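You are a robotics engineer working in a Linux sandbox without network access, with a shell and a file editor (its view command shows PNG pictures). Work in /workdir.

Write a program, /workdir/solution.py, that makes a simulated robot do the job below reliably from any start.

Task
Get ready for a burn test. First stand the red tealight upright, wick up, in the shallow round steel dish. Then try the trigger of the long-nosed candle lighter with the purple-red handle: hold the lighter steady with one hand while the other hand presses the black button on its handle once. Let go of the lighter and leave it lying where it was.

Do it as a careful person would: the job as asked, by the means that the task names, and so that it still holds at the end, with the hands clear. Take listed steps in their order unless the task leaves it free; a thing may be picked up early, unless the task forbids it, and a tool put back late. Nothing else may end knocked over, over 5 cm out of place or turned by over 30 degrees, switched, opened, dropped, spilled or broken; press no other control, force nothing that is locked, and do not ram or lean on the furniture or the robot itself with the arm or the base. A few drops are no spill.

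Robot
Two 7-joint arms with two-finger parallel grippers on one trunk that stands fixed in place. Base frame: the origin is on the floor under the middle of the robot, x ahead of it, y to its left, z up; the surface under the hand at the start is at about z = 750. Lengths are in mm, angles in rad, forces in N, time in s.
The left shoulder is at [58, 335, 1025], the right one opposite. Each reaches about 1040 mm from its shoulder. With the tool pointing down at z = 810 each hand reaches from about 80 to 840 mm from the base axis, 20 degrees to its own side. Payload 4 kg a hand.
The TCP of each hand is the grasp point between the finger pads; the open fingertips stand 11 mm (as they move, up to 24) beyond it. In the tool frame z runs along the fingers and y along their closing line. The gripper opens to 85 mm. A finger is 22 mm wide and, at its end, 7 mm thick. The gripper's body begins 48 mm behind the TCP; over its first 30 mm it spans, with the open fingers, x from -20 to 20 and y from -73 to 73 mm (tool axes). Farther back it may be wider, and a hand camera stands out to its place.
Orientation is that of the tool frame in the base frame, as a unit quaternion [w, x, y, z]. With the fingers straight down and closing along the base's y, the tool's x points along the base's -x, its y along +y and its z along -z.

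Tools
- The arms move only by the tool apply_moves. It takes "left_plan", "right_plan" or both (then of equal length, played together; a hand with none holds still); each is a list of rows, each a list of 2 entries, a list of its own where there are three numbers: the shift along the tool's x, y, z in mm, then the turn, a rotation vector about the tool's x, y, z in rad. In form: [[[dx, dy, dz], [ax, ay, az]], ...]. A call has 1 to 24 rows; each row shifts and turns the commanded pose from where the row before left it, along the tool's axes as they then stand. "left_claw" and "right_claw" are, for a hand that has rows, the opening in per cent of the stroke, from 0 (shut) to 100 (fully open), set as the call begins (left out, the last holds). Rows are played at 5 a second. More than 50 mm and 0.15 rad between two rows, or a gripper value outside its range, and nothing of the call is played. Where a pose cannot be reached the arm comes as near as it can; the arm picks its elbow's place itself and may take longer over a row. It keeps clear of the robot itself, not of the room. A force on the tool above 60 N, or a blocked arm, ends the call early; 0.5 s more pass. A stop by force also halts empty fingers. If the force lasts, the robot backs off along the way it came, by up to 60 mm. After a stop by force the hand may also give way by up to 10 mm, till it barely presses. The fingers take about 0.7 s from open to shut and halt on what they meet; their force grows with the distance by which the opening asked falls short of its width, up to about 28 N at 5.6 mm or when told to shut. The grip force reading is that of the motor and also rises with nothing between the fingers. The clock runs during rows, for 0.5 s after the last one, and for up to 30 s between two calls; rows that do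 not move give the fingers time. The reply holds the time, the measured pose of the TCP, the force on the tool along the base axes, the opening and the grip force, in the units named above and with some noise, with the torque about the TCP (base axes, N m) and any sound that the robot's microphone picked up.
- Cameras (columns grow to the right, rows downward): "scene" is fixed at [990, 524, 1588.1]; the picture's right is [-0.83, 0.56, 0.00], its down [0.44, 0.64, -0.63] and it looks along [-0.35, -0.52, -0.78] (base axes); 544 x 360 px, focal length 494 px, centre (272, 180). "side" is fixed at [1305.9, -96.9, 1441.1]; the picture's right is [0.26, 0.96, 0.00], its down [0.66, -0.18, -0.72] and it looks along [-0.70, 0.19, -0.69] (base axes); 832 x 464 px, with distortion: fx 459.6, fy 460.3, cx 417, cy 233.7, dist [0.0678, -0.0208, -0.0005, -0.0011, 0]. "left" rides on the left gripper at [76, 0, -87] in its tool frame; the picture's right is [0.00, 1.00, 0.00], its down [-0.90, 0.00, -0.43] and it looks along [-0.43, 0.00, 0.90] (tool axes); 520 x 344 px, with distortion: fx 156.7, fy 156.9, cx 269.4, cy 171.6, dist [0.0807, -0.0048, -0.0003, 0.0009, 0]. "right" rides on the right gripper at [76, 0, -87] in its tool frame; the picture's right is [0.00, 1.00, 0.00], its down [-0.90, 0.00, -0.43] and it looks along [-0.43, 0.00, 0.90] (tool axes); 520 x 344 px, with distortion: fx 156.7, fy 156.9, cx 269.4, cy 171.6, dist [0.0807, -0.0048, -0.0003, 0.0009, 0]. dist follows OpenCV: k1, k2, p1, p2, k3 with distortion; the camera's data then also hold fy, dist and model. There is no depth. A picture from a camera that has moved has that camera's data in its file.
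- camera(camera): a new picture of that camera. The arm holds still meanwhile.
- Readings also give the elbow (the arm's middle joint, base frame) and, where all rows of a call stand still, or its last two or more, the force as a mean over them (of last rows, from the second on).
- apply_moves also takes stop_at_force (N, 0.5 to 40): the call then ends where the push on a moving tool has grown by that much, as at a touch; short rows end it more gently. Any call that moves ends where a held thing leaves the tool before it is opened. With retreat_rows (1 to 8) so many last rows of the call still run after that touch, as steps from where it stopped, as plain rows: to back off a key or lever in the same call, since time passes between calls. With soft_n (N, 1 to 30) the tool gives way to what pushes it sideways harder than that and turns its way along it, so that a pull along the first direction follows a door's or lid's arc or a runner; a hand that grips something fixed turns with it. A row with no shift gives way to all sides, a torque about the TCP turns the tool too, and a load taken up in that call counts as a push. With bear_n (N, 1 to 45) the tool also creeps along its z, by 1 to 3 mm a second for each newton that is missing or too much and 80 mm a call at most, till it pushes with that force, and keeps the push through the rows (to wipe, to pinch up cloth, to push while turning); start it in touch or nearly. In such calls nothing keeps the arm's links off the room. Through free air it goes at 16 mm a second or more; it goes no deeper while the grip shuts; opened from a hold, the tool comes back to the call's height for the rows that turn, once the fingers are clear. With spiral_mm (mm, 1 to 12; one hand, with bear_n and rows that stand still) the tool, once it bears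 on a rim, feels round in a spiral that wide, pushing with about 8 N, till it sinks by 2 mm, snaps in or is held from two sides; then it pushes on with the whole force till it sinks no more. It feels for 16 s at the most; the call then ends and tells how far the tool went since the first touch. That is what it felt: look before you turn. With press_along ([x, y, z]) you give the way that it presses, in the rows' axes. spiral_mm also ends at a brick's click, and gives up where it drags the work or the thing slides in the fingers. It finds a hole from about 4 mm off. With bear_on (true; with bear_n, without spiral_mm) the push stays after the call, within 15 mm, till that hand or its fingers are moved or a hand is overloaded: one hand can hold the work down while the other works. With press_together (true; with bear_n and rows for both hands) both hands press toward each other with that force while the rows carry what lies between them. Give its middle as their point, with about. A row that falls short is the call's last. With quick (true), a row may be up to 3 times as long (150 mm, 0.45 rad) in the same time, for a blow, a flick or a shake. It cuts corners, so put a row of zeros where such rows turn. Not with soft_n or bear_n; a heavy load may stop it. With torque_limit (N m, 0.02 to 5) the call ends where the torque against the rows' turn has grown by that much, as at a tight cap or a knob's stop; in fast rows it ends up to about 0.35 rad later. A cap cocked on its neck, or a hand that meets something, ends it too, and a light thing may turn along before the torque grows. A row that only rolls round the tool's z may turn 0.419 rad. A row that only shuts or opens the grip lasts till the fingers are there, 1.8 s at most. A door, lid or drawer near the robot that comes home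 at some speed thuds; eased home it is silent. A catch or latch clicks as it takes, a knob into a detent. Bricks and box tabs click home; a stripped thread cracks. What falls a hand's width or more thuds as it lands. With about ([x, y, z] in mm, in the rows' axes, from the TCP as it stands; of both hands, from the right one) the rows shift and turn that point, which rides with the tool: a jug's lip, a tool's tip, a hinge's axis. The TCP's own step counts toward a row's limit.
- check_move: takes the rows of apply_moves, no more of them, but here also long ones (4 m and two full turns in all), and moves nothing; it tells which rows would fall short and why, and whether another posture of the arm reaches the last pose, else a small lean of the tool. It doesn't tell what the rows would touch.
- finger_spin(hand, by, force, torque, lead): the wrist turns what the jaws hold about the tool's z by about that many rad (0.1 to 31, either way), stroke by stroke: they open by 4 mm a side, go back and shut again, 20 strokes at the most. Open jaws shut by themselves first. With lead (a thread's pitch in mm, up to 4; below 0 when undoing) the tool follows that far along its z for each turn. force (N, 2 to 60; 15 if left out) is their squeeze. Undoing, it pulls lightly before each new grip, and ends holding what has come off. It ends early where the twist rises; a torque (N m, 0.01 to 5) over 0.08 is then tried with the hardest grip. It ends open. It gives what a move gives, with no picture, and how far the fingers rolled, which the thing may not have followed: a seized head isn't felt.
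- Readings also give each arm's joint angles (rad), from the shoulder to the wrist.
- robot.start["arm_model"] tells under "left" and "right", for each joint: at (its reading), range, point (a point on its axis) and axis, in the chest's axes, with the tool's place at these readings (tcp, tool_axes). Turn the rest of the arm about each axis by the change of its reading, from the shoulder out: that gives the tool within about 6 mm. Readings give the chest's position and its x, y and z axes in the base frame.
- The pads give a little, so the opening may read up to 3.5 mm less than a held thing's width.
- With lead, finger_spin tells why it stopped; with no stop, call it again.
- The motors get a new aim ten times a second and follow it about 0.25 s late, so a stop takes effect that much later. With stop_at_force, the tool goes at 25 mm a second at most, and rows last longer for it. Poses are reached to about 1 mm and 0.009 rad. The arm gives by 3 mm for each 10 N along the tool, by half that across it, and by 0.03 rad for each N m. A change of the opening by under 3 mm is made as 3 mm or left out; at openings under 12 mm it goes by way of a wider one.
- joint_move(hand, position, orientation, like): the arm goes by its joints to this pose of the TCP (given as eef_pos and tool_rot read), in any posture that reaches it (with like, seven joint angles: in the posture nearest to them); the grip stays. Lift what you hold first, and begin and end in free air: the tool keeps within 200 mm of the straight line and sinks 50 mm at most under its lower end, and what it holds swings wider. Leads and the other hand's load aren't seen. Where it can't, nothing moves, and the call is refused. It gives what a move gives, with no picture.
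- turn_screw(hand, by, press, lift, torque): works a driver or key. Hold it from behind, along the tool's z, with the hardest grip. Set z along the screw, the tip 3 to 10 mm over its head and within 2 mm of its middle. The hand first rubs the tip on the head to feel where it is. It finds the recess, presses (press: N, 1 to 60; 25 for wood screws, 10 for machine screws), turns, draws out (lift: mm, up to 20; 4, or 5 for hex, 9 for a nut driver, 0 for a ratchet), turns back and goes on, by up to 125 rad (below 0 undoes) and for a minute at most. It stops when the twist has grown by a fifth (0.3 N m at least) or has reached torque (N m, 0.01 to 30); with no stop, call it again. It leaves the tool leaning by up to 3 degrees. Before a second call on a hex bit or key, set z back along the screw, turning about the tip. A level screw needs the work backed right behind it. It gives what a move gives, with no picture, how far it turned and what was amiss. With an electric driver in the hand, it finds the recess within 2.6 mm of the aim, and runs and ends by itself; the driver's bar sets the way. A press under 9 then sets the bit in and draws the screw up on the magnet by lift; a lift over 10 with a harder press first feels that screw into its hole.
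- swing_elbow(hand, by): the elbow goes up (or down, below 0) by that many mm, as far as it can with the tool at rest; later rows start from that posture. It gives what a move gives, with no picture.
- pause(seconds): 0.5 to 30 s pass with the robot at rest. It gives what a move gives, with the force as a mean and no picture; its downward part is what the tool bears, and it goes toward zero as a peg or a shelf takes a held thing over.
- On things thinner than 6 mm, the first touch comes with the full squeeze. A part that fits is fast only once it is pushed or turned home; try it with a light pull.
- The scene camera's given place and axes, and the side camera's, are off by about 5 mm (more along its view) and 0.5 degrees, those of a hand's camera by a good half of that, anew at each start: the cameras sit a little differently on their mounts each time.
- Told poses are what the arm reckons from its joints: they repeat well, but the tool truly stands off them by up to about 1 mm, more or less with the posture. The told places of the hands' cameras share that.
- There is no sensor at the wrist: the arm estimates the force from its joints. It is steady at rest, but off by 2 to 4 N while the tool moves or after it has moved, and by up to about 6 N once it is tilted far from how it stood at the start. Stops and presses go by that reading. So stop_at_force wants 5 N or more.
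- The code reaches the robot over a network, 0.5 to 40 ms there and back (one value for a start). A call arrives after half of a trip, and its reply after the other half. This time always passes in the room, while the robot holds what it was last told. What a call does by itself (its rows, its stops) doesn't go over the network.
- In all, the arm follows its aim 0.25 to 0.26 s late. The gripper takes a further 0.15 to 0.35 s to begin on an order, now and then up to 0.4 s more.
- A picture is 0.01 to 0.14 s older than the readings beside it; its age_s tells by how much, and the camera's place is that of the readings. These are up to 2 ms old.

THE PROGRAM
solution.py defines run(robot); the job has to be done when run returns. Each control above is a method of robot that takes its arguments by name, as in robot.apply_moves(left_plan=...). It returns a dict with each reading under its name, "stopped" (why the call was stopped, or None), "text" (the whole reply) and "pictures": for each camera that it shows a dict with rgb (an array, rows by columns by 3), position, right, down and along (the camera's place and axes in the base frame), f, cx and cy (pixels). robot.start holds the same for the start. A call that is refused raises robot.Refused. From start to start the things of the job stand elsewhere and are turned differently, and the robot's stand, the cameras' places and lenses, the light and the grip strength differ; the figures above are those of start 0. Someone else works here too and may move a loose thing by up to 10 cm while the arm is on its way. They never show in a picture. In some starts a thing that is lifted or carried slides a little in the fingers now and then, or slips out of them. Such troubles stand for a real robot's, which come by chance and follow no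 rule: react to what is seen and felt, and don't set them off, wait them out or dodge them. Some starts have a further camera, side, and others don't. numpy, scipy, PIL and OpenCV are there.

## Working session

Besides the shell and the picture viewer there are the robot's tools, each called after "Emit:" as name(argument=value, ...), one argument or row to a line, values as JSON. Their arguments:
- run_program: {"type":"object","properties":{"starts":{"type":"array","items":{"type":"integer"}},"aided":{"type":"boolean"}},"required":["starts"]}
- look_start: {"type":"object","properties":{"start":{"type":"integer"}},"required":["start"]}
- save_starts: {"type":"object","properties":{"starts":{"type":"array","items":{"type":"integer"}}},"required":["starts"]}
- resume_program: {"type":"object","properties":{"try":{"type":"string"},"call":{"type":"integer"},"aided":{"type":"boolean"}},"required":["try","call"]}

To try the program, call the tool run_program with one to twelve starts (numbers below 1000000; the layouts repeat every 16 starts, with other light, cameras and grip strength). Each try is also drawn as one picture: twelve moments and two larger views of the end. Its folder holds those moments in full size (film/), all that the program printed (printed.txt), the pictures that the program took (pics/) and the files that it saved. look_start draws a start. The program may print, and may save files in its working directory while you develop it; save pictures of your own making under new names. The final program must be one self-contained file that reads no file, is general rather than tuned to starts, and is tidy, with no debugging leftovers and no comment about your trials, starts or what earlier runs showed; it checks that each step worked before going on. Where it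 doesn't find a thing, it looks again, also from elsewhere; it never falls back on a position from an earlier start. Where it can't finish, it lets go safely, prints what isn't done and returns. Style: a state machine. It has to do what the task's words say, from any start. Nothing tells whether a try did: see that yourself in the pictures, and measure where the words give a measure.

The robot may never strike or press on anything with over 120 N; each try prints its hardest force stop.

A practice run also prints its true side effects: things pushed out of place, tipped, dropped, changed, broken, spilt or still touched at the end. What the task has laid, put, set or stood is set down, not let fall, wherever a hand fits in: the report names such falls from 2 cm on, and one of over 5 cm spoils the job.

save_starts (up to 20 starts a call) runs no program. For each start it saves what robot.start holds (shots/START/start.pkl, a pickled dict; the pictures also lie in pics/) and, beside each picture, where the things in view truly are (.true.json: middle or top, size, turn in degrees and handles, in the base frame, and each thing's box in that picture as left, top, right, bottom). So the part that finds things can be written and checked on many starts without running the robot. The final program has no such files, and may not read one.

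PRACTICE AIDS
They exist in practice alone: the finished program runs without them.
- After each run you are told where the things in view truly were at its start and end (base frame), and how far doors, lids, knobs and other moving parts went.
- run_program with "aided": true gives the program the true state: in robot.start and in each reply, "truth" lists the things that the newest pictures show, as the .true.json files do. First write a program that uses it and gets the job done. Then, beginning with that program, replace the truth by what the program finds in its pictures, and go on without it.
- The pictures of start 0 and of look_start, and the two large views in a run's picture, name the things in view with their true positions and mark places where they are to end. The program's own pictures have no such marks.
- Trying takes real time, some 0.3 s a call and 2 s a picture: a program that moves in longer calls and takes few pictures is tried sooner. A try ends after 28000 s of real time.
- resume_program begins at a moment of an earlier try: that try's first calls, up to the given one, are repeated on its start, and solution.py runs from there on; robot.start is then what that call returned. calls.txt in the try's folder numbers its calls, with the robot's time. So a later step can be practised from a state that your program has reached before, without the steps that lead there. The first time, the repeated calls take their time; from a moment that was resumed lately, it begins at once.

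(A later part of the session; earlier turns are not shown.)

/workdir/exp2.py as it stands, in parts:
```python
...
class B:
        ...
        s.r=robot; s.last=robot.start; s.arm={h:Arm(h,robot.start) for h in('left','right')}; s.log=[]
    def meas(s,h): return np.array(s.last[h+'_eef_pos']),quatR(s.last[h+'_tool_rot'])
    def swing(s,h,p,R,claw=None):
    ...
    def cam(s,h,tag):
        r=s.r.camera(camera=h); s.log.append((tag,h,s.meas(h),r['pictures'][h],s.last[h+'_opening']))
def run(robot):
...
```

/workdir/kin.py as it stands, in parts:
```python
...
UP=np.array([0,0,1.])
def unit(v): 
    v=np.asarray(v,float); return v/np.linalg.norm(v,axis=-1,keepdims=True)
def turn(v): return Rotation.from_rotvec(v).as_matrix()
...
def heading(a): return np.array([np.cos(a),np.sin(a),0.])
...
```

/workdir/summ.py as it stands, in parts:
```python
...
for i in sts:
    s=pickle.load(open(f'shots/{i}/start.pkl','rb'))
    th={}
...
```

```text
truly, parts that move: lighter button slides from 0 (shut) to 3 (open) mm: -0 at the start, -0 to -0 on the way, -0 at the end; open box left corner flap turns from 90 (shut) to 0 (open) degrees: 2 at the start, 2 to 2 on the way, 2 at the end; open box left side flap turns from 90 (shut) to 0 (open) degrees: 7 at the start, 7 to 7 on the way, 7 at the end; open box back wall turns from 90 (shut) to 0 (open) degrees: 0 at the start, 0 to 0 on the way, 0 at the end; bottom blank left front corner flap turns from 90 (shut) to 0 (open) degrees: 0 at the start, 0 to 0 on the way, 0 at the end; second blank left front corner flap turns from 90 (shut) to 0 (open) degrees: 0 at the start, 0 to 0 on the way, 0 at the end; third blank left front corner flap turns from 90 (shut) to 0 (open) degrees: 0 at the start, 0 to 0 on the way, 0 at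 the end; top blank left front corner flap turns from 90 (shut) to 0 (open) degrees: 0 at the start, 0 to 0 on the way, 0 at the end
 0.21  0.99 -0.3   0.81  0.26  1.28  1.5 ] [ 0.19  1.   -0.38  0.8   0.33  1.29  1.47] [407.0, 271.0, 1254.9] [0.7, -0.5, 1.1]
left 24 err [-0.   0.6 -0.4] 0.005 None [ 0.24  0.99 -0.3   0.81  0.27  1.28 -1.73] [ 0.42  0.97  0.24  0.82 -0.22  1.28 -1.51] [379.0, 192.1, 1260.9] [-1.2, -0.1, 3.3]
left 15 err [-0.4  0.1 -0. ] 0.004 None [ 0.36  0.85 -0.3   1.08  0.29  0.94 -0.16] [ 0.43  0.83 -0.13  1.09  0.12  0.92 -0.06] [343.9, 205.0, 1308.8] [0.9, -0.3, 1.2]
left 12 err [-0.1 -0.3 -0.2] 0.005 None [ 0.35  0.87 -0.3   1.02  0.28  0.98  1.47] [ 0.27  0.91 -0.51  1.01  0.48  1.02  1.37] [381.0, 249.0, 1284.9] [-0.5, -3.5, 0.3]
left 24 err [ 0.1 -0.7 -0.1] 0.005 None [ 0.38  0.87 -0.3   1.02  0.29  0.98 -1.77] [ 0.6   0.86  0.22  1.03 -0.2   0.97 -1.5 ] [325.0, 154.1, 1300.2] [0.7, -0.9, 0.9]
left 14 err [-0.5  0.7  0.7] 0.007 None [ 0.55  1.08 -0.3   0.79  0.35  0.81 -0.15] [ 0.6   1.06 -0.14  0.8   0.17  0.78 -0.07] [365.2, 127.1, 1232.0] [-0.2, -1.2, 2.2]
left 20 err [ 0.9  0.  -1.1] 0.006 None [-0.68  0.03 -0.3   2.12 -0.65  0.61  1.15] [-1.04  0.06 -0.68  2.1  -0.6   0.6   1.11] [63.9, 349.9, 1444.9] [1.0, -2.1, 2.8]
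right 18 err [-0.4  0.5  0.3] 0.006 None [ 0.49  1.02 -0.3   0.79  0.3   1.06 -0.13] [ 0.5   1.02 -0.26  0.78  0.26  1.06 -0.11] [375.9, -162.9, 1246.0] [-0.1, 2.2, -0.7]
right 12 err [-0.5  0.2  0. ] 0.008 None [ 0.51  1.05 -0.3   0.71  0.3   1.11 -1.73] [ 0.6   1.03  0.01  0.73 -0.02  1.09 -1.61] [360.0, -130.0, 1240.9] [-1.0, 1.6, -0.4]
right 24 err [ 0.1 -0.1 -0.5] 0.004 None [ 0.48  1.05 -0.3   0.71  0.29  1.1   1.5 ] [ 0.43  1.08 -0.51  0.7   0.51  1.13  1.43] [400.1, -182.9, 1225.1] [-0.4, 1.8, -1.0]
right 13 err [-0.6  0.1 -1. ] 0.006 None [ 0.36  1.02 -0.3   0.67  0.26  1.38 -0.09] [ 0.37  1.01 -0.26  0.67  0.22  1.38 -0.08] [393.9, -206.1, 1248.0] [-0.9, 0.7, -1.0]
right 13 err [-0.1 -1.   0.5] 0.008 None [ 0.32  0.83 -0.3   1.11  0.29  0.93 -1.78] [ 0.49  0.8   0.05  1.13 -0.04  0.9  -1.59] [329.0, -193.1, 1318.0] [-1.0, 1.9, -0.8]
right 24 err [ 0.7  0.6 -0.2] 0.008 None [ 0.29  0.83 -0.3   1.11  0.28  0.93  1.46] [ 0.14  0.91 -0.68  1.09  0.64  1.02  1.27] [386.7, -290.9, 1285.9] [-0.2, 1.2, -0.1]
right 15 err [-1.1  0.3 -0.3] 0.01 None [ 0.09  0.99 -0.3   0.81  0.27  1.27 -0.11] [ 0.08  0.99 -0.31  0.81  0.27  1.27 -0.12] [410.3, -306.9, 1257.0] [-1.0, 2.8, 0.5]
right 9 err [ 0.7 -1.5 -0.5] 0.004 None [-0.68  0.03 -0.3   2.12 -0.65  0.61  1.15] [-1.27  0.08 -0.92  2.1  -0.57  0.58  1.09] [59.8, -358.1, 1445.0] [-1.3, 1.5, 0.3]

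start 7: the program ran to its end; ended at 82 s after 40 calls; force stops 0; side effects: none; picture: runs/004_start7/film.png
truly, at the start (base frame, mm): tealight middle [769.0, 314.0, 757.0], turned 23.0 degrees; burn dish top [766.0, 82.0, 754.0], turned -170.0 degrees; candle lighter middle [693.0, -198.0, 763.0], turned 55.0 degrees; lighter button middle [683.0, -212.0, 779.0], slid to -0.0 (shut 0.0, open 3.0); bottom blank locking flap middle [901.0, -295.0, 751.0], turned to -0.0 degrees (shut 90.0, open 0.0); second blank locking flap middle [903.0, -291.0, 753.0], turned to -0.0 degrees (shut 90.0, open 0.0); third blank locking flap middle [905.0, -295.0, 755.0], turned to -0.0 degrees (shut 90.0, open 0.0); top blank locking flap middle [907.0, -293.0, 757.0], turned to -0.0 degrees (shut 90.0, open 0.0); top blank rim fold middle [943.0, -293.0, 757.0], turned to -0.0 degrees (shut 90.0, open 0.0)
truly, at the end (base frame, mm): tealight middle [769.0, 314.0, 757.0], turned 23.0 degrees; burn dish top [766.0, 82.0, 754.0], turned -170.0 degrees; candle lighter middle [693.0, -198.0, 763.0], turned 55.0 degrees; lighter button middle [683.0, -212.0, 779.0], slid to -0.0 (shut 0.0, open 3.0)
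truly, parts that move: lighter button slides from 0 (shut) to 3 (open) mm: -0 at the start, -0 to -0 on the way, -0 at the end; bottom blank locking flap turns from 90 (shut) to 0 (open) degrees: -0 at the start, -0 to -0 on the way, -0 at the end; second blank locking flap turns from 90 (shut) to 0 (open) degrees: -0 at the start, -0 to -0 on the way, -0 at the end; third blank locking flap turns from 90 (shut) to 0 (open) degrees: -0 at the start, -0 to -0 on the way, -0 at the end; top blank locking flap turns from 90 (shut) to 0 (open) degrees: -0 at the start, -0 to -0 on the way, -0 at the end; top blank rim fold turns from 90 (shut) to 0 (open) degrees: -0 at the start, -0 to -0 on the way, -0 at the end; open box left corner flap turns from 90 (shut) to 0 (open) degrees: 2 at the start, 2 to 2 on the way, 2 at the end; open box left side flap turns from 90 (shut) to 0 (open) degrees: 7 at the start, 7 to 7 on the way, 7 at the end
0.08  1.04 -0.3   0.69  0.27  1.34  1.52] [-0.06  1.03 -0.24  0.69  0.21  1.34  1.54] [420.0, 358.1, 1240.9] [1.0, -1.1, -0.5]
left 24 err [-0.1  0.7 -0.2] 0.004 None [-0.05  1.04 -0.3   0.69  0.27  1.34 -1.71] [ 0.13  1.02  0.32  0.72 -0.28  1.33 -1.49] [416.8, 288.0, 1243.9] [1.3, -2.0, -1.4]
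left 19 err [-0.7  0.5  0.3] 0.003 None [ 0.59  0.93 -0.3   1.02  0.36  0.73 -0.2 ] [ 0.66  0.91 -0.12  1.03  0.14  0.7  -0.08] [324.8, 129.1, 1283.0] [1.6, -0.5, 0.0]
left 12 err [-0.   0.5 -0.4] 0.006 None [ 0.58  0.95 -0.3   0.96  0.34  0.76  1.44] [ 0.52  0.98 -0.47  0.95  0.53  0.81  1.34] [366.0, 163.9, 1260.9] [-1.1, -0.4, 0.1]
left 24 err [-0.1 -0.9  0.2] 0.006 None [ 0.61  0.95 -0.3   0.96  0.36  0.76 -1.81] [ 0.83  0.93  0.24  0.99 -0.27  0.74 -1.46] [291.9, 84.9, 1275.9] [0.5, -1.2, 1.2]
left 10 err [ 0.4  0.1 -0.9] 0.005 None [ 0.21  0.91 -0.3   1.04  0.3   0.93 -0.16] [ 0.3   0.9  -0.06  1.04  0.06  0.91 -0.03] [374.0, 236.9, 1288.0] [0.5, -2.6, -0.1]
left 13 err [1.7 1.7 0.9] 0.005 None [-0.68  0.03 -0.3   2.11 -0.65  0.61  1.15] [-0.82  0.04 -0.44  2.1  -0.63  0.61  1.14] [65.0, 344.1, 1445.2] [1.4, -1.2, -0.2]
right 32 err [ 1.7 -0.6  0.4] 0.007 None [ 0.61  1.13 -0.3   1.04  1.16  0.18 -0.94] [ 0.73  1.1  -0.01  1.04  0.08  0.1  -0.07] [343.1, -83.0, 1214.2] [-0.2, 0.5, -4.7]
right 13 err [ 0.8 -0.   0.7] 0.009 None [ 0.63  1.13 -0.3   1.    1.05  0.21 -2.44] [ 0.81  1.1   0.15  1.02 -0.68  0.14 -1.03] [323.0, -61.1, 1212.9] [-0.2, 2.0, -3.5]
right 24 err [-2.   0.9 -1.2] 0.001 None [ 0.6   1.13 -0.3   1.    0.96  0.2   0.87] [ 0.63  1.12 -0.23  1.    0.78  0.17  0.99] [369.0, -111.1, 1208.0] [0.4, 2.5, -3.6]
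right 17 err [-0.9  0.4  2. ] 0.004 None [ 0.04  0.78 -0.3   1.16  0.24  1.13 -0.14] [ 0.16  0.76 -0.06  1.16  0.04  1.13 -0.02] [347.1, -289.9, 1329.9] [-1.6, -0.9, -1.8]
right 12 err [ 0.8 -0.2 -0.5] 0.005 None [ 0.06  0.81 -0.3   1.11  0.24  1.16 -1.76] [ 0.36  0.79  0.33  1.13 -0.26  1.16 -1.45] [343.9, -230.1, 1319.0] [-0.6, 0.0, -1.0]
right 24 err [-0.4  0.2  0. ] 0.003 None [ 0.03  0.81 -0.3   1.11  0.24  1.16  1.48] [-0.02  0.83 -0.42  1.1   0.34  1.18  1.42] [368.0, -343.0, 1311.1] [-0.1, -0.3, -1.8]
right 11 err [ 0.8 -1.  -0.1] 0.007 None [ 0.39  0.94 -0.3   1.09  0.39  0.65 -0.23] [ 0.49  0.92 -0.07  1.11  0.09  0.62 -0.06] [355.7, -176.0, 1281.0] [1.2, -0.7, -0.6]
right 18 err [ 1.7 -0.4  0.4] 0.004 None [-0.68  0.03 -0.3   2.11 -0.65  0.61  1.15] [-0.96  0.05 -0.6   2.1  -0.62  0.61  1.12] [63.8, -346.8, 1445.1] [0.3, -0.2, -2.1]

start 8: the program ran to its end; ended at 75 s after 39 calls; force stops 0; side effects: none; picture: runs/004_start8/film.png
truly, at the start (base frame, mm): tealight middle [610.0, 149.0, 757.0], turned -33.0 degrees; burn dish top [635.0, 29.0, 754.0], turned 167.0 degrees; candle lighter middle [800.0, -125.0, 763.0], turned -153.0 degrees; lighter button middle [814.0, -117.0, 779.0], slid to -0.0 (shut 0.0, open 3.0); steel test dish middle [635.0, 29.0, 757.0], turned 167.0 degrees; spent tealight cup middle [830.0, 144.0, 757.0], turned -90.0 degrees
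truly, at the end (base frame, mm): tealight middle [610.0, 149.0, 757.0], turned -33.0 degrees; burn dish top [635.0, 29.0, 754.0], turned 167.0 degrees; candle lighter middle [800.0, -125.0, 763.0], turned -153.0 degrees; lighter button middle [814.0, -117.0, 779.0], slid to -0.0 (shut 0.0, open 3.0)
truly, parts that move: lighter button slides from 0 (shut) to 3 (open) mm: -0 at the start, -0 to -0 on the way, -0 at the end; open box left corner flap turns from 90 (shut) to 0 (open) degrees: 2 at the start, 2 to 2 on the way, 2 at the end; open box left side flap turns from 90 (shut) to 0 (open) degrees: 7 at the start, 7 to 7 on the way, 7 at the end; open box back wall turns from 90 (shut) to 0 (open) degrees: 0 at the start, 0 to 0 on the way, 0 at the end; bottom blank left front corner flap turns from 90 (shut) to 0 (open) degrees: 0 at the start, 0 to 0 on the way, 0 at the end; third blank left front corner flap turns from 90 (shut) to 0 (open) degrees: 0 at the start, 0 to 0 on the way, 0 at the end; second blank left front corner flap turns from 90 (shut) to 0 (open) degrees: 0 at the start, 0 to 0 on the way, 0 at the end; top blank left front corner flap turns from 90 (shut) to 0 (open) degrees: 0 at the start, 0 to 0 on the way, 0 at the end
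e [ 0.13  0.71 -0.3   1.39  0.24  0.98  1.45] [-0.08  0.8  -0.73  1.38  0.59  1.07  1.2 ] [357.9, 362.0, 1320.1] [-0.2, 0.6, 2.2]
left 24 err [-0.4 -0.4  0.3] 0.007 None [ 0.16  0.71 -0.3   1.39  0.24  0.98 -1.79] [ 0.38  0.68  0.08  1.39 -0.06  0.98 -1.56] [309.0, 236.9, 1350.9] [0.7, 0.8, 1.1]
left 16 err [-0.4 -0.9 -0.1] 0.005 None [ 0.44  1.08 -0.3   0.69  0.33  0.9  -0.12] [ 0.45  1.08 -0.28  0.69  0.31  0.89 -0.12] [396.0, 173.8, 1224.1] [-1.1, 1.1, 0.6]
left 13 err [ 0.   1.4 -0.3] 0.005 None [ 0.38  0.96 -0.3   1.1   0.49  0.43  1.3 ] [ 0.3   1.   -0.5   1.1   0.8   0.48  1.11] [397.8, 232.8, 1254.9] [-1.5, 0.5, 0.5]
left 24 err [-0.2 -0.7  0.1] 0.009 None [ 0.41  0.96 -0.3   1.1   0.54  0.44 -1.97] [ 0.64  0.94  0.2   1.1  -0.34  0.42 -1.39] [336.8, 131.1, 1271.1] [0.8, -0.7, -0.1]
left 13 err [1.1 1.5 0.7] 0.01 None [ 0.34  0.84 -0.3   1.12  0.25  1.11 -0.15] [ 0.4   0.83 -0.17  1.13  0.15  1.1  -0.07] [347.1, 215.8, 1310.0] [-0.7, -0.8, 0.6]
left 11 err [-2.2 -1.  -0.9] 0.005 None [-0.68  0.03 -0.3   2.12 -0.65  0.61  1.15] [-0.82  0.03 -0.44  2.12 -0.65  0.6   1.14] [62.1, 340.9, 1445.0] [-0.1, 0.9, -0.3]
right 18 err [ 3.8 -1.6 -1.2] 0.006 None [ 0.57  0.86 -0.3   1.13  0.3   0.88 -0.18] [ 0.56  0.87 -0.32  1.12  0.33  0.89 -0.19] [335.0, -163.1, 1296.0] [-1.2, -0.6, -1.0]
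right 12 err [-0.3  0.6 -0.1] 0.005 None [ 0.6   0.89 -0.3   1.08  0.31  0.92 -1.79] [ 0.76  0.86  0.06  1.08 -0.06  0.9  -1.58] [296.0, -114.0, 1299.0] [-1.6, 0.2, -2.0]
right 24 err [-0.2 -0.6 -0.1] 0.007 None [ 0.56  0.89 -0.3   1.08  0.29  0.91  1.45] [ 0.43  0.95 -0.65  1.08  0.65  0.98  1.26] [371.9, -196.1, 1272.9] [-1.0, 1.0, -0.8]
right 16 err [-0.8 -0.2 -0.5] 0.008 None [ 0.17  0.99 -0.3   0.78  0.29  1.1  -0.12] [ 0.18  0.99 -0.28  0.78  0.27  1.1  -0.12] [407.0, -272.9, 1256.1] [-0.8, 1.3, -1.7]
right 12 err [-0.1  0.4  0.3] 0.002 None [ 0.2   1.02 -0.3   0.71  0.29  1.14 -1.72] [ 0.3   1.    0.03  0.71 -0.03  1.13 -1.6 ] [401.1, -230.9, 1251.1] [-0.7, 0.8, -1.8]
right 24 err [-0.4  0.1  0.9] 0.003 None [ 0.17  1.02 -0.3   0.7   0.28  1.14  1.51] [ 0.11  1.05 -0.52  0.7   0.5   1.17  1.44] [422.2, -296.8, 1236.9] [-1.7, 0.9, -0.8]
right 11 err [ 0.5 -0.4 -0.5] 0.004 None [ 0.43  0.92 -0.3   0.97  0.26  1.19 -0.13] [ 0.44  0.91 -0.29  0.98  0.25  1.18 -0.13] [363.0, -194.1, 1284.0] [-0.6, 0.2, -0.3]
right 13 err [0.1 0.1 0.2] 0.006 None [-0.68  0.03 -0.3   2.12 -0.65  0.61  1.15] [-1.07  0.04 -0.7   2.11 -0.61  0.59  1.11] [61.0, -347.1, 1444.9] [-2.4, 0.9, -1.2]

start 9: the program ran to its end; ended at 80 s after 39 calls; force stops 0; side effects: none; picture: runs/004_start9/film.png
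truly, at the start (base frame, mm): tealight middle [865.0, 247.0, 757.0], turned -47.0 degrees; burn dish top [794.0, -270.0, 754.0], turned 32.0 degrees; candle lighter middle [723.0, 96.0, 763.0], turned -66.0 degrees; lighter button middle [716.0, 111.0, 779.0], slid to -0.0 (shut 0.0, open 3.0)
truly, at the end (base frame, mm): tealight middle [865.0, 247.0, 757.0], turned -47.0 degrees; burn dish top [794.0, -270.0, 754.0], turned 32.0 degrees; candle lighter middle [723.0, 96.0, 763.0], turned -66.0 degrees; lighter button middle [716.0, 111.0, 779.0], slid to -0.0 (shut 0.0, open 3.0); steel test dish middle [794.0, -270.0, 757.0], turned 32.0 degrees
truly, parts that move: lighter button slides from 0 (shut) to 3 (open) mm: -0 at the start, -0 to -0 on the way, -0 at the end; open box left side flap turns from 90 (shut) to 0 (open) degrees: 7 at the start, 7 to 7 on the way, 7 at the end; open box left corner flap turns from 90 (shut) to 0 (open) degrees: 2 at the start, 2 to 2 on the way, 2 at the end; open box lid turns from 90 (shut) to 0 (open) degrees: -0 at the start, -0 to -0 on the way, -0 at the end; open box back wall turns from 90 (shut) to 0 (open) degrees: 0 at the start, 0 to 0 on the way, 0 at the end; open box tuck flap turns from 90 (shut) to 0 (open) degrees: 14 at the start, 14 to 14 on the way, 14 at the end; open box right corner flap turns from 90 (shut) to 0 (open) degrees: 42 at the start, 42 to 42 on the way, 42 at the end; second blank locking flap turns from 90 (shut) to 0 (open) degrees: -0 at the start, -0 to -0 on the way, -0 at the end
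0.2 -0.9] 0.004 None [-0.05  0.93 -0.3   1.08  0.36  0.67  1.41] [ 0.06  0.91 -0.05  1.1   0.04  0.63  1.6 ] [390.9, 315.0, 1283.8] [0.8, 1.4, 0.4]
left 24 err [ 0.5  0.6 -0.1] 0.006 None [-0.02  0.93 -0.3   1.08  0.39  0.67 -1.84] [ 0.41  0.98  0.68  1.1  -0.8   0.79 -1.15] [385.0, 197.0, 1257.1] [-0.1, 0.8, 0.4]
left 16 err [0.1 0.2 0.3] 0.004 None [ 0.21  0.94 -0.3   0.84  0.26  1.29 -0.11] [ 0.46  0.92  0.37  0.87 -0.32  1.29  0.16] [364.9, 187.0, 1277.9] [0.4, 1.6, -0.2]
left 13 err [-0.1  0.2 -0.3] 0.002 None [ 0.21  0.97 -0.3   0.77  0.26  1.33  1.51] [ 0.32  0.95  0.06  0.78 -0.05  1.31  1.65] [385.1, 225.8, 1270.8] [-1.0, 1.6, 0.2]
left 24 err [-0.2 -0.1  0.3] 0.005 None [ 0.24  0.97 -0.3   0.77  0.26  1.33 -1.72] [ 0.55  0.99  0.66  0.79 -0.56  1.39 -1.37] [364.9, 150.1, 1251.9] [0.2, 1.0, 0.8]
left 16 err [-0.7 -0.8  1.3] 0.006 None [ 0.59  1.17 -0.3   0.73  0.42  0.58 -0.19] [ 0.75  1.15  0.23  0.75 -0.34  0.56  0.18] [344.1, 70.9, 1196.1] [-1.1, 1.4, 0.9]
left 27 err [1.  0.6 1.2] 0.005 None [-0.68  0.03 -0.3   2.11 -0.65  0.61  1.15] [-0.43  0.02 -0.04  2.12 -0.66  0.63  1.16] [66.0, 339.0, 1445.1] [0.0, 1.7, 1.3]
right 24 err [-0.   0.9 -1.8] 0.003 None [ 0.52  1.21 -0.3   0.84  0.75  0.26 -0.51] [ 0.64  1.19  0.05  0.85 -0.16  0.21  0.13] [377.0, -102.1, 1181.0] [-1.5, 0.3, 2.4]
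right 13 err [ 0.5 -1.4  1.2] 0.003 None [ 0.54  1.22 -0.3   0.79  0.7   0.29 -2.07] [ 0.75  1.2   0.37  0.81 -0.78  0.31 -1.11] [350.0, -65.0, 1175.0] [-0.4, 0.5, 1.3]
right 24 err [ 0.3 -0.8 -0.1] 0.003 None [ 0.51  1.22 -0.3   0.79  0.63  0.28  1.22] [ 0.53  1.21 -0.22  0.8   0.47  0.26  1.32] [401.1, -135.9, 1175.9] [-1.1, 1.7, 1.8]
right 14 err [-0.4 -0.1  0.6] 0.006 None [ 0.5   1.01 -0.3   0.73  0.29  1.12 -0.11] [ 0.6   0.99  0.04  0.74 -0.04  1.11  0.03] [354.0, -136.0, 1255.2] [-0.3, 0.6, 0.8]
right 13 err [0.3 0.2 0.2] 0.004 None [ 0.46  0.86 -0.3   1.15  0.38  0.67 -1.85] [ 0.77  0.85  0.34  1.17 -0.4   0.68 -1.35] [293.1, -113.2, 1300.0] [-1.2, 0.9, 0.8]
right 24 err [ 1.  -0.3 -0.8] 0.003 None [ 0.43  0.86 -0.3   1.15  0.35  0.67  1.4 ] [ 0.38  0.89 -0.42  1.15  0.49  0.69  1.32] [363.9, -217.0, 1293.0] [0.1, -0.1, 1.1]
right 16 err [-0.1 -0.4  1.1] 0.004 None [-0.06  0.88 -0.3   1.1   0.3   0.89 -0.17] [ 0.09  0.86  0.02  1.1  -0.02  0.88  0.02] [378.0, -308.1, 1299.0] [0.1, 2.6, 2.4]
right 10 err [-0.6 -0.1 -1. ] 0.006 None [-0.68  0.03 -0.3   2.11 -0.65  0.61  1.15] [-0.8   0.03 -0.42  2.12 -0.66  0.61  1.16] [64.2, -342.0, 1445.1] [-0.5, 1.1, 2.4]

start 13: the program ran to its end; ended at 78 s after 39 calls; force stops 0; side effects: none; picture: runs/004_start13/film.png
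truly, at the start (base frame, mm): tealight middle [873.0, 190.0, 757.0], turned 175.0 degrees; burn dish top [882.0, -61.0, 754.0], turned -131.0 degrees; candle lighter middle [652.0, 182.0, 763.0], turned 167.0 degrees; lighter button middle [668.0, 178.0, 779.0], slid to -0.0 (shut 0.0, open 3.0); steel test dish middle [882.0, -61.0, 757.0], turned -131.0 degrees; spent tealight cup middle [830.0, 94.0, 757.0], turned -90.0 degrees
truly, at the end (base frame, mm): tealight middle [873.0, 190.0, 757.0], turned 175.0 degrees; burn dish top [882.0, -61.0, 754.0], turned -131.0 degrees; candle lighter middle [652.0, 182.0, 763.0], turned 167.0 degrees; lighter button middle [668.0, 178.0, 779.0], slid to -0.0 (shut 0.0, open 3.0)
truly, parts that move: lighter button slides from 0 (shut) to 3 (open) mm: -0 at the start, -0 to -0 on the way, -0 at the end; open box left corner flap turns from 90 (shut) to 0 (open) degrees: 2 at the start, 2 to 2 on the way, 2 at the end; open box left side flap turns from 90 (shut) to 0 (open) degrees: 7 at the start, 7 to 7 on the way, 7 at the end; open box back wall turns from 90 (shut) to 0 (open) degrees: 0 at the start, 0 to 0 on the way, 0 at the end; open box lid turns from 90 (shut) to 0 (open) degrees: -0 at the start, -0 to -0 on the way, -0 at the end; open box right corner flap turns from 90 (shut) to 0 (open) degrees: 42 at the start, 42 to 42 on the way, 42 at the end; bottom blank left front corner flap turns from 90 (shut) to 0 (open) degrees: 0 at the start, 0 to 0 on the way, 0 at the end; second blank left front corner flap turns from 90 (shut) to 0 (open) degrees: 0 at the start, 0 to 0 on the way, 0 at the end
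009 None [ 0.03  0.97 -0.3   0.99  0.35  0.71  1.43] [-0.    0.98 -0.39  1.    0.47  0.72  1.36] [409.0, 335.9, 1259.9] [1.9, 2.4, 0.7]
left 24 err [ 0.7 -0.1  0.7] 0.003 None [ 0.06  0.97 -0.3   0.99  0.38  0.72 -1.82] [ 0.31  0.96  0.3   1.   -0.36  0.72 -1.41] [391.0, 231.1, 1266.0] [1.8, 3.1, 0.3]
left 14 err [-0.5  1.  -0.2] 0.001 None [ 0.09  0.77 -0.3   1.19  0.24  1.11 -0.15] [ 0.2   0.74 -0.08  1.2   0.06  1.1  -0.03] [340.0, 279.1, 1335.1] [0.6, -0.8, 0.2]
left 12 err [0.2 0.3 0.1] 0.008 None [ 0.08  0.79 -0.3   1.14  0.24  1.14  1.48] [ 0.01  0.81 -0.46  1.14  0.36  1.16  1.41] [364.0, 332.9, 1315.9] [1.1, 0.4, 0.7]
left 24 err [ 0.1  0.8 -0.6] 0.01 None [ 0.12  0.79 -0.3   1.14  0.24  1.14 -1.76] [ 0.41  0.78  0.31  1.16 -0.24  1.15 -1.46] [334.0, 218.1, 1324.0] [0.4, 1.7, -0.2]
left 15 err [-0.2 -1.8  0.6] 0.006 None [ 0.32  1.07 -0.3   0.98  0.51  0.45 -0.31] [ 0.4   1.05 -0.11  0.98  0.19  0.42 -0.12] [398.0, 192.9, 1236.1] [1.7, 2.2, 0.7]
left 19 err [-0.7  0.2 -1. ] 0.004 None [-0.68  0.03 -0.3   2.12 -0.65  0.61  1.15] [-1.34  0.08 -0.99  2.1  -0.56  0.58  1.08] [58.0, 358.9, 1445.0] [2.1, 1.9, 1.0]
right 24 err [ 3.8 -1.6  1.8] 0.013 None [ 0.44  1.14 -0.3   1.    1.04  0.19 -0.81] [ 0.57  1.12  0.03  1.   -0.13  0.12  0.11] [381.0, -128.1, 1207.2] [-2.5, -0.8, -1.6]
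right 13 err [-0.8  0.5 -0.5] 0.011 None [ 0.46  1.15 -0.3   0.96  0.95  0.22 -2.33] [ 0.68  1.13  0.25  0.97 -0.84  0.21 -0.95] [361.1, -96.1, 1204.2] [-0.4, -1.0, 0.2]
right 24 err [-0.5 -0.1  0.4] 0.007 None [ 0.43  1.15 -0.3   0.96  0.86  0.21  0.98] [ 0.48  1.13 -0.18  0.96  0.59  0.17  1.16] [400.0, -157.8, 1204.2] [-0.5, 0.0, 0.7]
right 13 err [ 0.8 -0.2  1.3] 0.005 None [ 0.6   1.02 -0.3   0.72  0.29  1.13 -0.11] [ 0.68  1.   -0.02  0.72  0.01  1.12  0.  ] [338.2, -110.2, 1252.0] [-1.0, 1.6, -0.3]
right 13 err [-0.2  0.1 -0.7] 0.003 None [ 0.57  0.87 -0.3   1.14  0.37  0.67 -1.84] [ 0.85  0.85  0.29  1.16 -0.35  0.67 -1.39] [273.9, -95.0, 1301.3] [-2.0, -1.0, -0.2]
right 24 err [ 0.2 -0.5 -0.1] 0.004 None [ 0.54  0.87 -0.3   1.14  0.35  0.67  1.41] [ 0.46  0.9  -0.46  1.14  0.54  0.71  1.3 ] [356.0, -189.8, 1289.1] [-2.4, 0.0, 0.6]
right 15 err [-0.3  0.9  0.4] 0.004 None [ 0.21  1.07 -0.3   0.81  0.35  0.8  -0.15] [ 0.29  1.05 -0.07  0.82  0.07  0.78 -0.03] [410.0, -231.0, 1236.0] [0.5, 2.1, -0.5]
right 15 err [ 0.7 -1.   0.4] 0.003 None [-0.68  0.03 -0.3   2.11 -0.65  0.61  1.15] [-0.95  0.04 -0.57  2.11 -0.62  0.61  1.13] [63.0, -345.1, 1445.0] [-0.6, -0.4, -0.6]
```

```bash
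cd /workdir; python3 - <<'E'
import pickle,cv2,numpy as np
from PIL import Image
ims=[]
for i,ks in [(3,[0,1,4,7]),(13,[4,5,10,14]),(4,[0,4,10,17])]:
    T,L,_=pickle.load(open(f'runs/004_start{i}/exp2.pkl','rb'))
    for k in ks:
        im=L[k][3]['rgb'].copy(); cv2.putText(im,f'{i} {L[k][0]} {L[k][1]}',(5,20),0,0.6,(255,255,0),1); ims.append(im)
Image.fromarray(np.vstack([np.hstack(ims[k:k+3]) for k in range(0,12,3)])).save('v/m1.png')
E
```

```text
(no output)
```

View /workdir/v/m1.png

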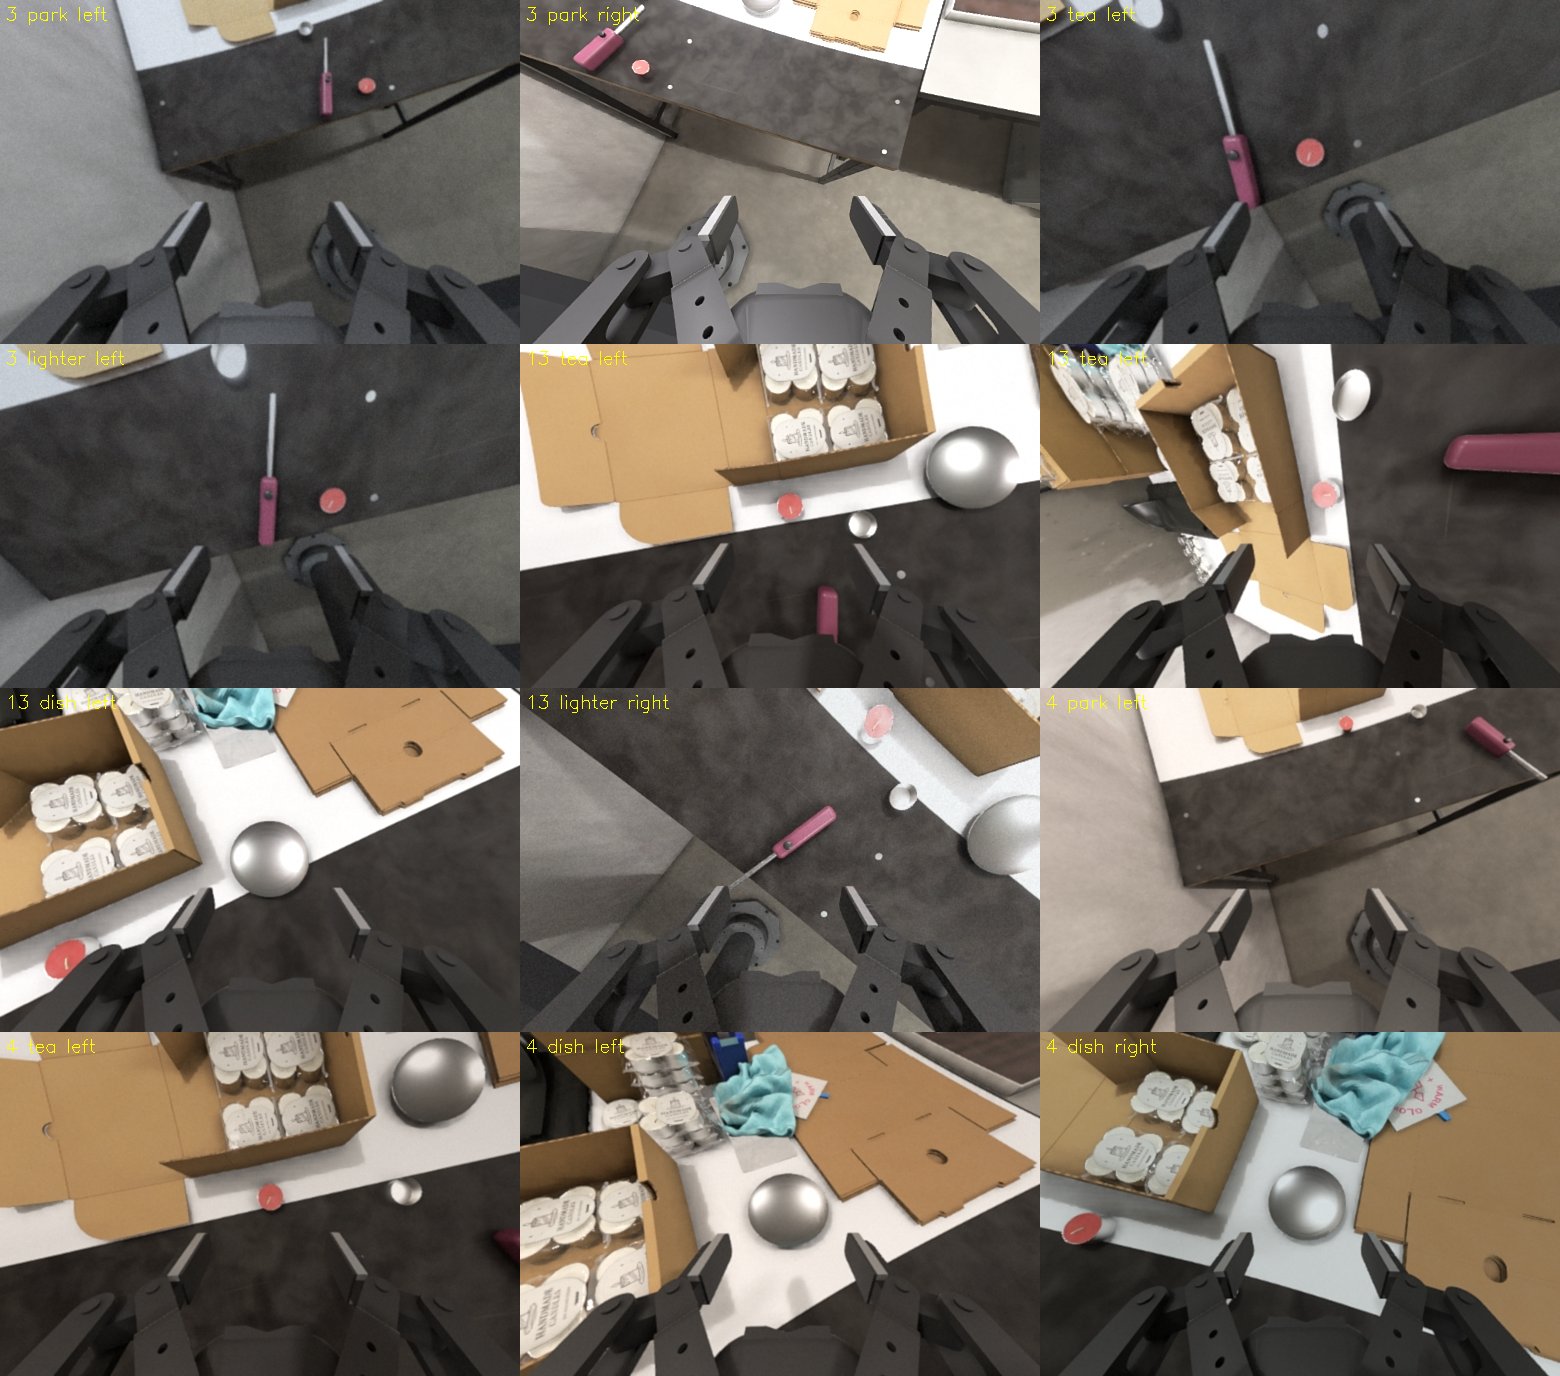

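```bash
cd /workdir; cat > see0.py <<'E'
from kin import *
from scipy.optimize import least_squares
from scipy import ndimage
import itertools
TABLE=750.
class View:
    def __init__(self,picture,shift=(0,0,0)):
        self.origin=np.array(picture['position'])+shift
        self.axes=np.array([picture['right'],picture['down'],picture['along']])
        self.focal=np.array([picture['f'],picture.get('fy',picture['f'])])
        self.centre=np.array([picture['cx'],picture['cy']])-0.5
        self.dist=np.array(picture.get('dist',np.zeros(5)),float)
        rgb=picture['rgb'].astype(np.float32)/255
        hi,lo=rgb.max(2),rgb.min(2)
        neutral=(hi-lo<0.2*hi)&(hi>0.12)&(hi<0.95)
        if neutral.any(): rgb=rgb/np.median(rgb[neutral]/rgb[neutral][:,1:2],axis=0)
        self.rgb=rgb; self.grey=rgb.mean(2)
        r,g,b=cv2.split(cv2.GaussianBlur(rgb,(0,0),0.6))
        self.pink=(r-g-1.5*np.maximum(g-b,0))/(r+0.15)
        r,g,b=cv2.split(cv2.GaussianBlur(rgb,(0,0),1.0))
        self.hue=60*(g-b)/np.maximum(r-np.minimum(g,b),0.01)
    def project(self,points):
        local=(np.asarray(points)-self.origin)@self.axes.T
        x,y=np.moveaxis(np.clip(local[...,:2]/np.maximum(local[...,2:],1e-3),-2.5,2.5),-1,0)
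        k1,k2,p1,p2,k3=self.dist; r2=x*x+y*y; g=1+r2*(k1+r2*(k2+r2*k3))
        return np.stack([x*g+2*p1*x*y+p2*(r2+2*x*x),y*g+2*p2*x*y+p1*(r2+2*y*y)],-1)*self.focal+self.centre
    def rays(self,pixels):
        flat=((np.reshape(pixels,(-1,1,2))-self.centre)/self.focal).astype(float)
        flat=cv2.undistortPointsIter(flat,np.eye(3),self.dist,None,None,(3,20,1e-6))[:,0]
        return np.c_[flat,np.ones(len(flat))]@self.axes
    def onto(self,pixels,z):
        rays=self.rays(pixels)
        return self.origin+rays*((z-self.origin[2])/np.minimum(rays[:,2:],-1e-3))
    def outlines(self,hues):
        mask=(self.pink>0.11)&(self.hue>hues[0])&(self.hue<hues[1])
        labels,count=ndimage.label(ndimage.binary_closing(mask))
        for k,box in enumerate(ndimage.find_objects(labels),1):
            box=tuple(slice(max(s.start-4,0),s.stop+4) for s in box)
            patch=labels[box]==k
            if patch.sum()<25: continue
            soft=self.pink[box]*ndimage.binary_dilation(patch,iterations=2)
            fine=cv2.resize(soft,None,fx=3,fy=3,interpolation=cv2.INTER_LINEAR)>0.5*np.median(soft[patch])
            contours,_=cv2.findContours(fine.astype(np.uint8),cv2.RETR_LIST,cv2.CHAIN_APPROX_NONE)
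            if contours: yield (np.vstack(contours)[:,0]-1)/3+[box[1].start,box[0].start]
def fit_circle(xy):
    c=xy.mean(0)
    f=least_squares(lambda p:np.linalg.norm(xy-p[:2],axis=1)-p[2],[*c,18],loss='cauchy',f_scale=0.7)
    return f.x,np.mean(np.abs(f.fun)<1.5)
def rounded_box(lo,hi,r):
    dirs=unit([d for d in itertools.product((-1,0,1),repeat=3) if any(d)])
    return np.array([np.where(c,np.array(hi)-r,np.array(lo)+r)+r*d for c in itertools.product((0,1),repeat=3) for d in dirs if np.all(d*(2*np.array(c)-1)>=0)])
def ring(r,z,n=16):
    a=np.arange(n)*2*np.pi/n
    return np.c_[r*np.cos(a),r*np.sin(a),np.full(n,float(z))]
def outside(points,cloud):
    hull=cloud[cv2.convexHull(cloud.astype(np.float32),returnPoints=False)[:,0]]
    edge=np.roll(hull,-1,0)-hull
    normal=unit(np.c_[edge[:,1],-edge[:,0]])
    return ((points[:,None]-hull)*normal).sum(2).max(1)
E
cat > cal1.py <<'E'
from see0 import *
data=[]
for i in [0,1,2,3,4,5,7,8,9,13]:
    T,L,_=pickle.load(open(f'runs/004_start{i}/exp2.pkl','rb'))
    tc=np.array(T['tealight']['centre']);bc=np.array(T['lighter button']['centre']);yaw=np.radians(T['candle lighter']['yaw'])
    obs=[]
    for tag,h,pose,pic,_ in L:
        if tag not in('tea','lighter'): continue
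        v=View(pic)
        for kind,hues,c in (('t',(-8,20),tc+[0,0,7]),('l',(-50,-3),bc-30*heading(yaw)-[0,0,12])):
            u=v.project(c)
            if not(100<u[0]<440 and 30<u[1]<175): continue
            os_=[o for o in v.outlines(hues) if np.linalg.norm(o.mean(0)-u)<15]
            if not os_: print('miss',i,tag,h,kind); continue
            o=max(os_,key=len)
            if o[:,1].max()>195 and kind=='l' or o[:,1].min()<2: continue
            obs.append((kind,h,pose,v,o[::max(1,len(o)//80)]))
    data.append((i,tc,bc,yaw,obs))
import copy
def resid(p,d,dims):
    i,tc,bc,yaw,obs=d
    tr,tz,x0,x1,hw,hh,rr,br,bz=dims
    HB=rounded_box([x0,-hw,0],[x1,hw,hh],rr);BT=np.vstack([ring(br,hh),ring(br,bz)])
    out=[]
    for kind,h,(pos,R),v,o in obs:
        k=0 if h=='left' else 6
        w=copy.copy(v);w.origin=v.origin+R@p[k:k+3];w.axes=v.axes@turn(R@p[k+3:k+6]/200).T
        if kind=='t':
            out.append(outside(o,w.project(ring(tr,tz,32)+[tc[0]+p[12],tc[1]+p[13],TABLE])))
        else:
            M=turn(UP*(yaw+p[16]/100));c=np.array([bc[0]+p[14],bc[1]+p[15],TABLE])
            out.append(np.maximum(outside(o,w.project(HB@M.T+c)),-outside(o,w.project(BT@M.T+c))))
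    r=np.concatenate(out); r=np.sign(r)*np.sqrt(np.log1p((r/0.6)**2))*0.3
    return np.r_[r,p[:3]/4,p[3:6]/1.2,p[6:9]/4,p[9:12]/1.2,p[12:]/0.4]
dims=np.array([18,14.,-85.5,24.5,12,26,5,6.5,32]);P={d[0]:np.zeros(17) for d in data}
for it in range(3):
    for d in data:
        P[d[0]]=least_squares(resid,P[d[0]],args=(d,dims),diff_step=None,max_nfev=25).x
    free=[0,2,3,4,6,7,8]
    def f(x):
        dd=dims.copy();dd[free]=x
        return np.concatenate([resid(P[d[0]],d,dd) for d in data])
    dims[free]=least_squares(f,dims[free],max_nfev=10).x
    print(dims.round(2))
for d in data: print(d[0],len(d[4]),P[d[0]].round(1),np.sqrt(np.mean(resid(P[d[0]],d,dims)**2)).round(2))
pickle.dump(P,open('calP.pkl','wb'))
print(np.mean(list(P.values()),0).round(2),np.std(list(P.values()),0).round(2))
E
time python3 cal1.py
```

```text
[ 18.65  14.   -85.49  23.91  12.92  26.     6.05   5.94  32.43]
[ 18.83  14.   -85.92  24.07  13.13  26.     6.29   5.96  32.34]
[ 18.91  14.   -86.2   24.15  13.2   26.     6.38   5.99  32.27]
0 14 [-2.   1.3  3.  -1.1  0.1  0.1  3.9 -0.5 -3.3 -1.3  1.2  0.1  0.4 -0.3
 -0.  -0.2 -0.3] 0.28
1 12 [-0.4 -0.  -1.6 -0.4 -0.1  0.3  3.8  2.7 -1.4  0.1  0.6 -0.4 -0.1  0.1
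  0.5 -0.3  0. ] 0.25
2 15 [ 0.6 -0.9  0.1  0.4  0.5 -1.1  2.9  0.9 -2.2  0.2  0.9  1.2  0.4  0.
  0.2  0.  -0.1] 0.32
3 15 [-1.7  1.5  6.6  0.2  0.8  0.7 -0.3 -3.7  0.  -0.1 -0.2 -0.5  0.7 -0.
  0.2 -0.3  0.2] 0.31
4 12 [ 0.3  1.3  3.5 -0.4  0.   0.1  5.2  1.8 -1.7 -0.   0.8 -0.2 -0.4  0.3
  0.3  0.2  0. ] 0.28
5 15 [ 0.8  0.4 -2.1  0.5  0.8 -0.7  0.2 -0.8  9.9 -0.2  0.4  0.2  0.2  0.1
  0.3  0.2 -0.3] 0.3
7 12 [-3.6  0.9  1.3 -0.2 -0.3  0.1 -3.3  1.9  6.6  0.3  0.2  0.3  0.  -0.6
  0.4 -0.3  0.1] 0.29
8 12 [ 0.9  3.2 -0.8 -0.3  0.4  0.3  3.  -1.6  0.   0.1  0.6  0.5  0.5 -0.2
  0.1 -0.5  0. ] 0.34
9 15 [-6.1 -0.8  0.6  0.2  0.1  0.4 -0.7 -0.5  4.1 -0.1  0.8  0.5 -0.1 -0.
  0.5  0.1 -0.2] 0.3
13 14 [ 1.  -0.9  0.3  0.2 -0.3  0.   3.2  2.9 -2.2  0.3  0.4  0.2  0.   0.4
  0.2  0.2 -0. ] 0.31
[-1.02  0.59  1.09 -0.07  0.19  0.03  1.8   0.31  0.98 -0.07  0.58  0.19
  0.17 -0.01  0.27 -0.08 -0.04] [2.25 1.24 2.49 0.45 0.38 0.5  2.51 1.99 4.18 0.43 0.39 0.48 0.31 0.27
 0.17 0.25 0.15]
real	0m49.937s
user	1m26.936s
sys	0m0.680s
```

```bash
cd /workdir; cat > cal2.py <<'E'
from see0 import *
from PIL import Image
import copy
P=pickle.load(open('calP.pkl','rb'))
def quatR(q): return Rotation.from_quat([q[1],q[2],q[3],q[0]]).as_matrix()
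E=[]
for i in P:
    T,L,_=pickle.load(open(f'runs/004_start{i}/exp2.pkl','rb'))
    s=pickle.load(open(f'shots/{i}/start.pkl','rb'))
    for h,k in(('left',0),('right',6)):
        pics=[(np.array(s[h+'_eef_pos']),quatR(s[h+'_tool_rot']),s['pictures'][h])]+[(*l[2],l[3]) for l in L if l[1]==h]
        es=[]
        for pos,R,pic in pics:
            g=cv2.GaussianBlur(np.log(pic['rgb'].mean(2).astype(np.float32)/255+0.08),(0,0),0.7)
            es.append(np.minimum(np.hypot(cv2.Sobel(g,-1,1,0),cv2.Sobel(g,-1,0,1))/8,0.2))
        pos,R,pic=pics[1]
        v=View(pic)
        loc=[(Rk.T@(pk['position']-p),np.array([pk['right'],pk['down'],pk['along']])@Rk) for p,Rk,pk in pics]
        v.origin=np.mean([l[0] for l in loc],0)+P[i][k:k+3]; v.axes=np.mean([l[1] for l in loc],0)@turn(P[i][k+3:k+6]/200).T
        E.append((v,np.mean(es,0),es[0]))
pickle.dump(E,open('edges.pkl','wb'))
ims=[]
for x in (11,15,19.5):
    ys=np.arange(-80,80,0.1);zs=np.arange(18,-62,-0.1)
    Z,Y=np.meshgrid(zs,ys,indexing='ij')
    acc=0
    for v,e,e0 in E:
        uv=v.project(np.stack([np.full_like(Y,x),Y,Z],-1)).astype(np.float32)
        acc=acc+cv2.remap(e,uv[...,0],uv[...,1],cv2.INTER_LINEAR)
    im=np.clip(acc/len(E)/0.11*255,0,255).astype(np.uint8)[:,500:]
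    im=cv2.cvtColor(im,cv2.COLOR_GRAY2RGB)
    for y in range(-30,80,10): im[::6,int((y+30)*10)]=(0,255,0); cv2.putText(im,str(y),(int((y+30)*10),12),0,0.45,(255,255,0),1)
    for z in range(10,-62,-10): im[int((18-z)*10),::6]=(0,255,0); cv2.putText(im,str(z),(0,int((18-z)*10)),0,0.45,(255,255,0),1)
    ims.append(im)
Image.fromarray(np.vstack([ims[0],ims[2]])).save('v/m1.png')
E
python3 cal2.py
```

```text
(no output)
```

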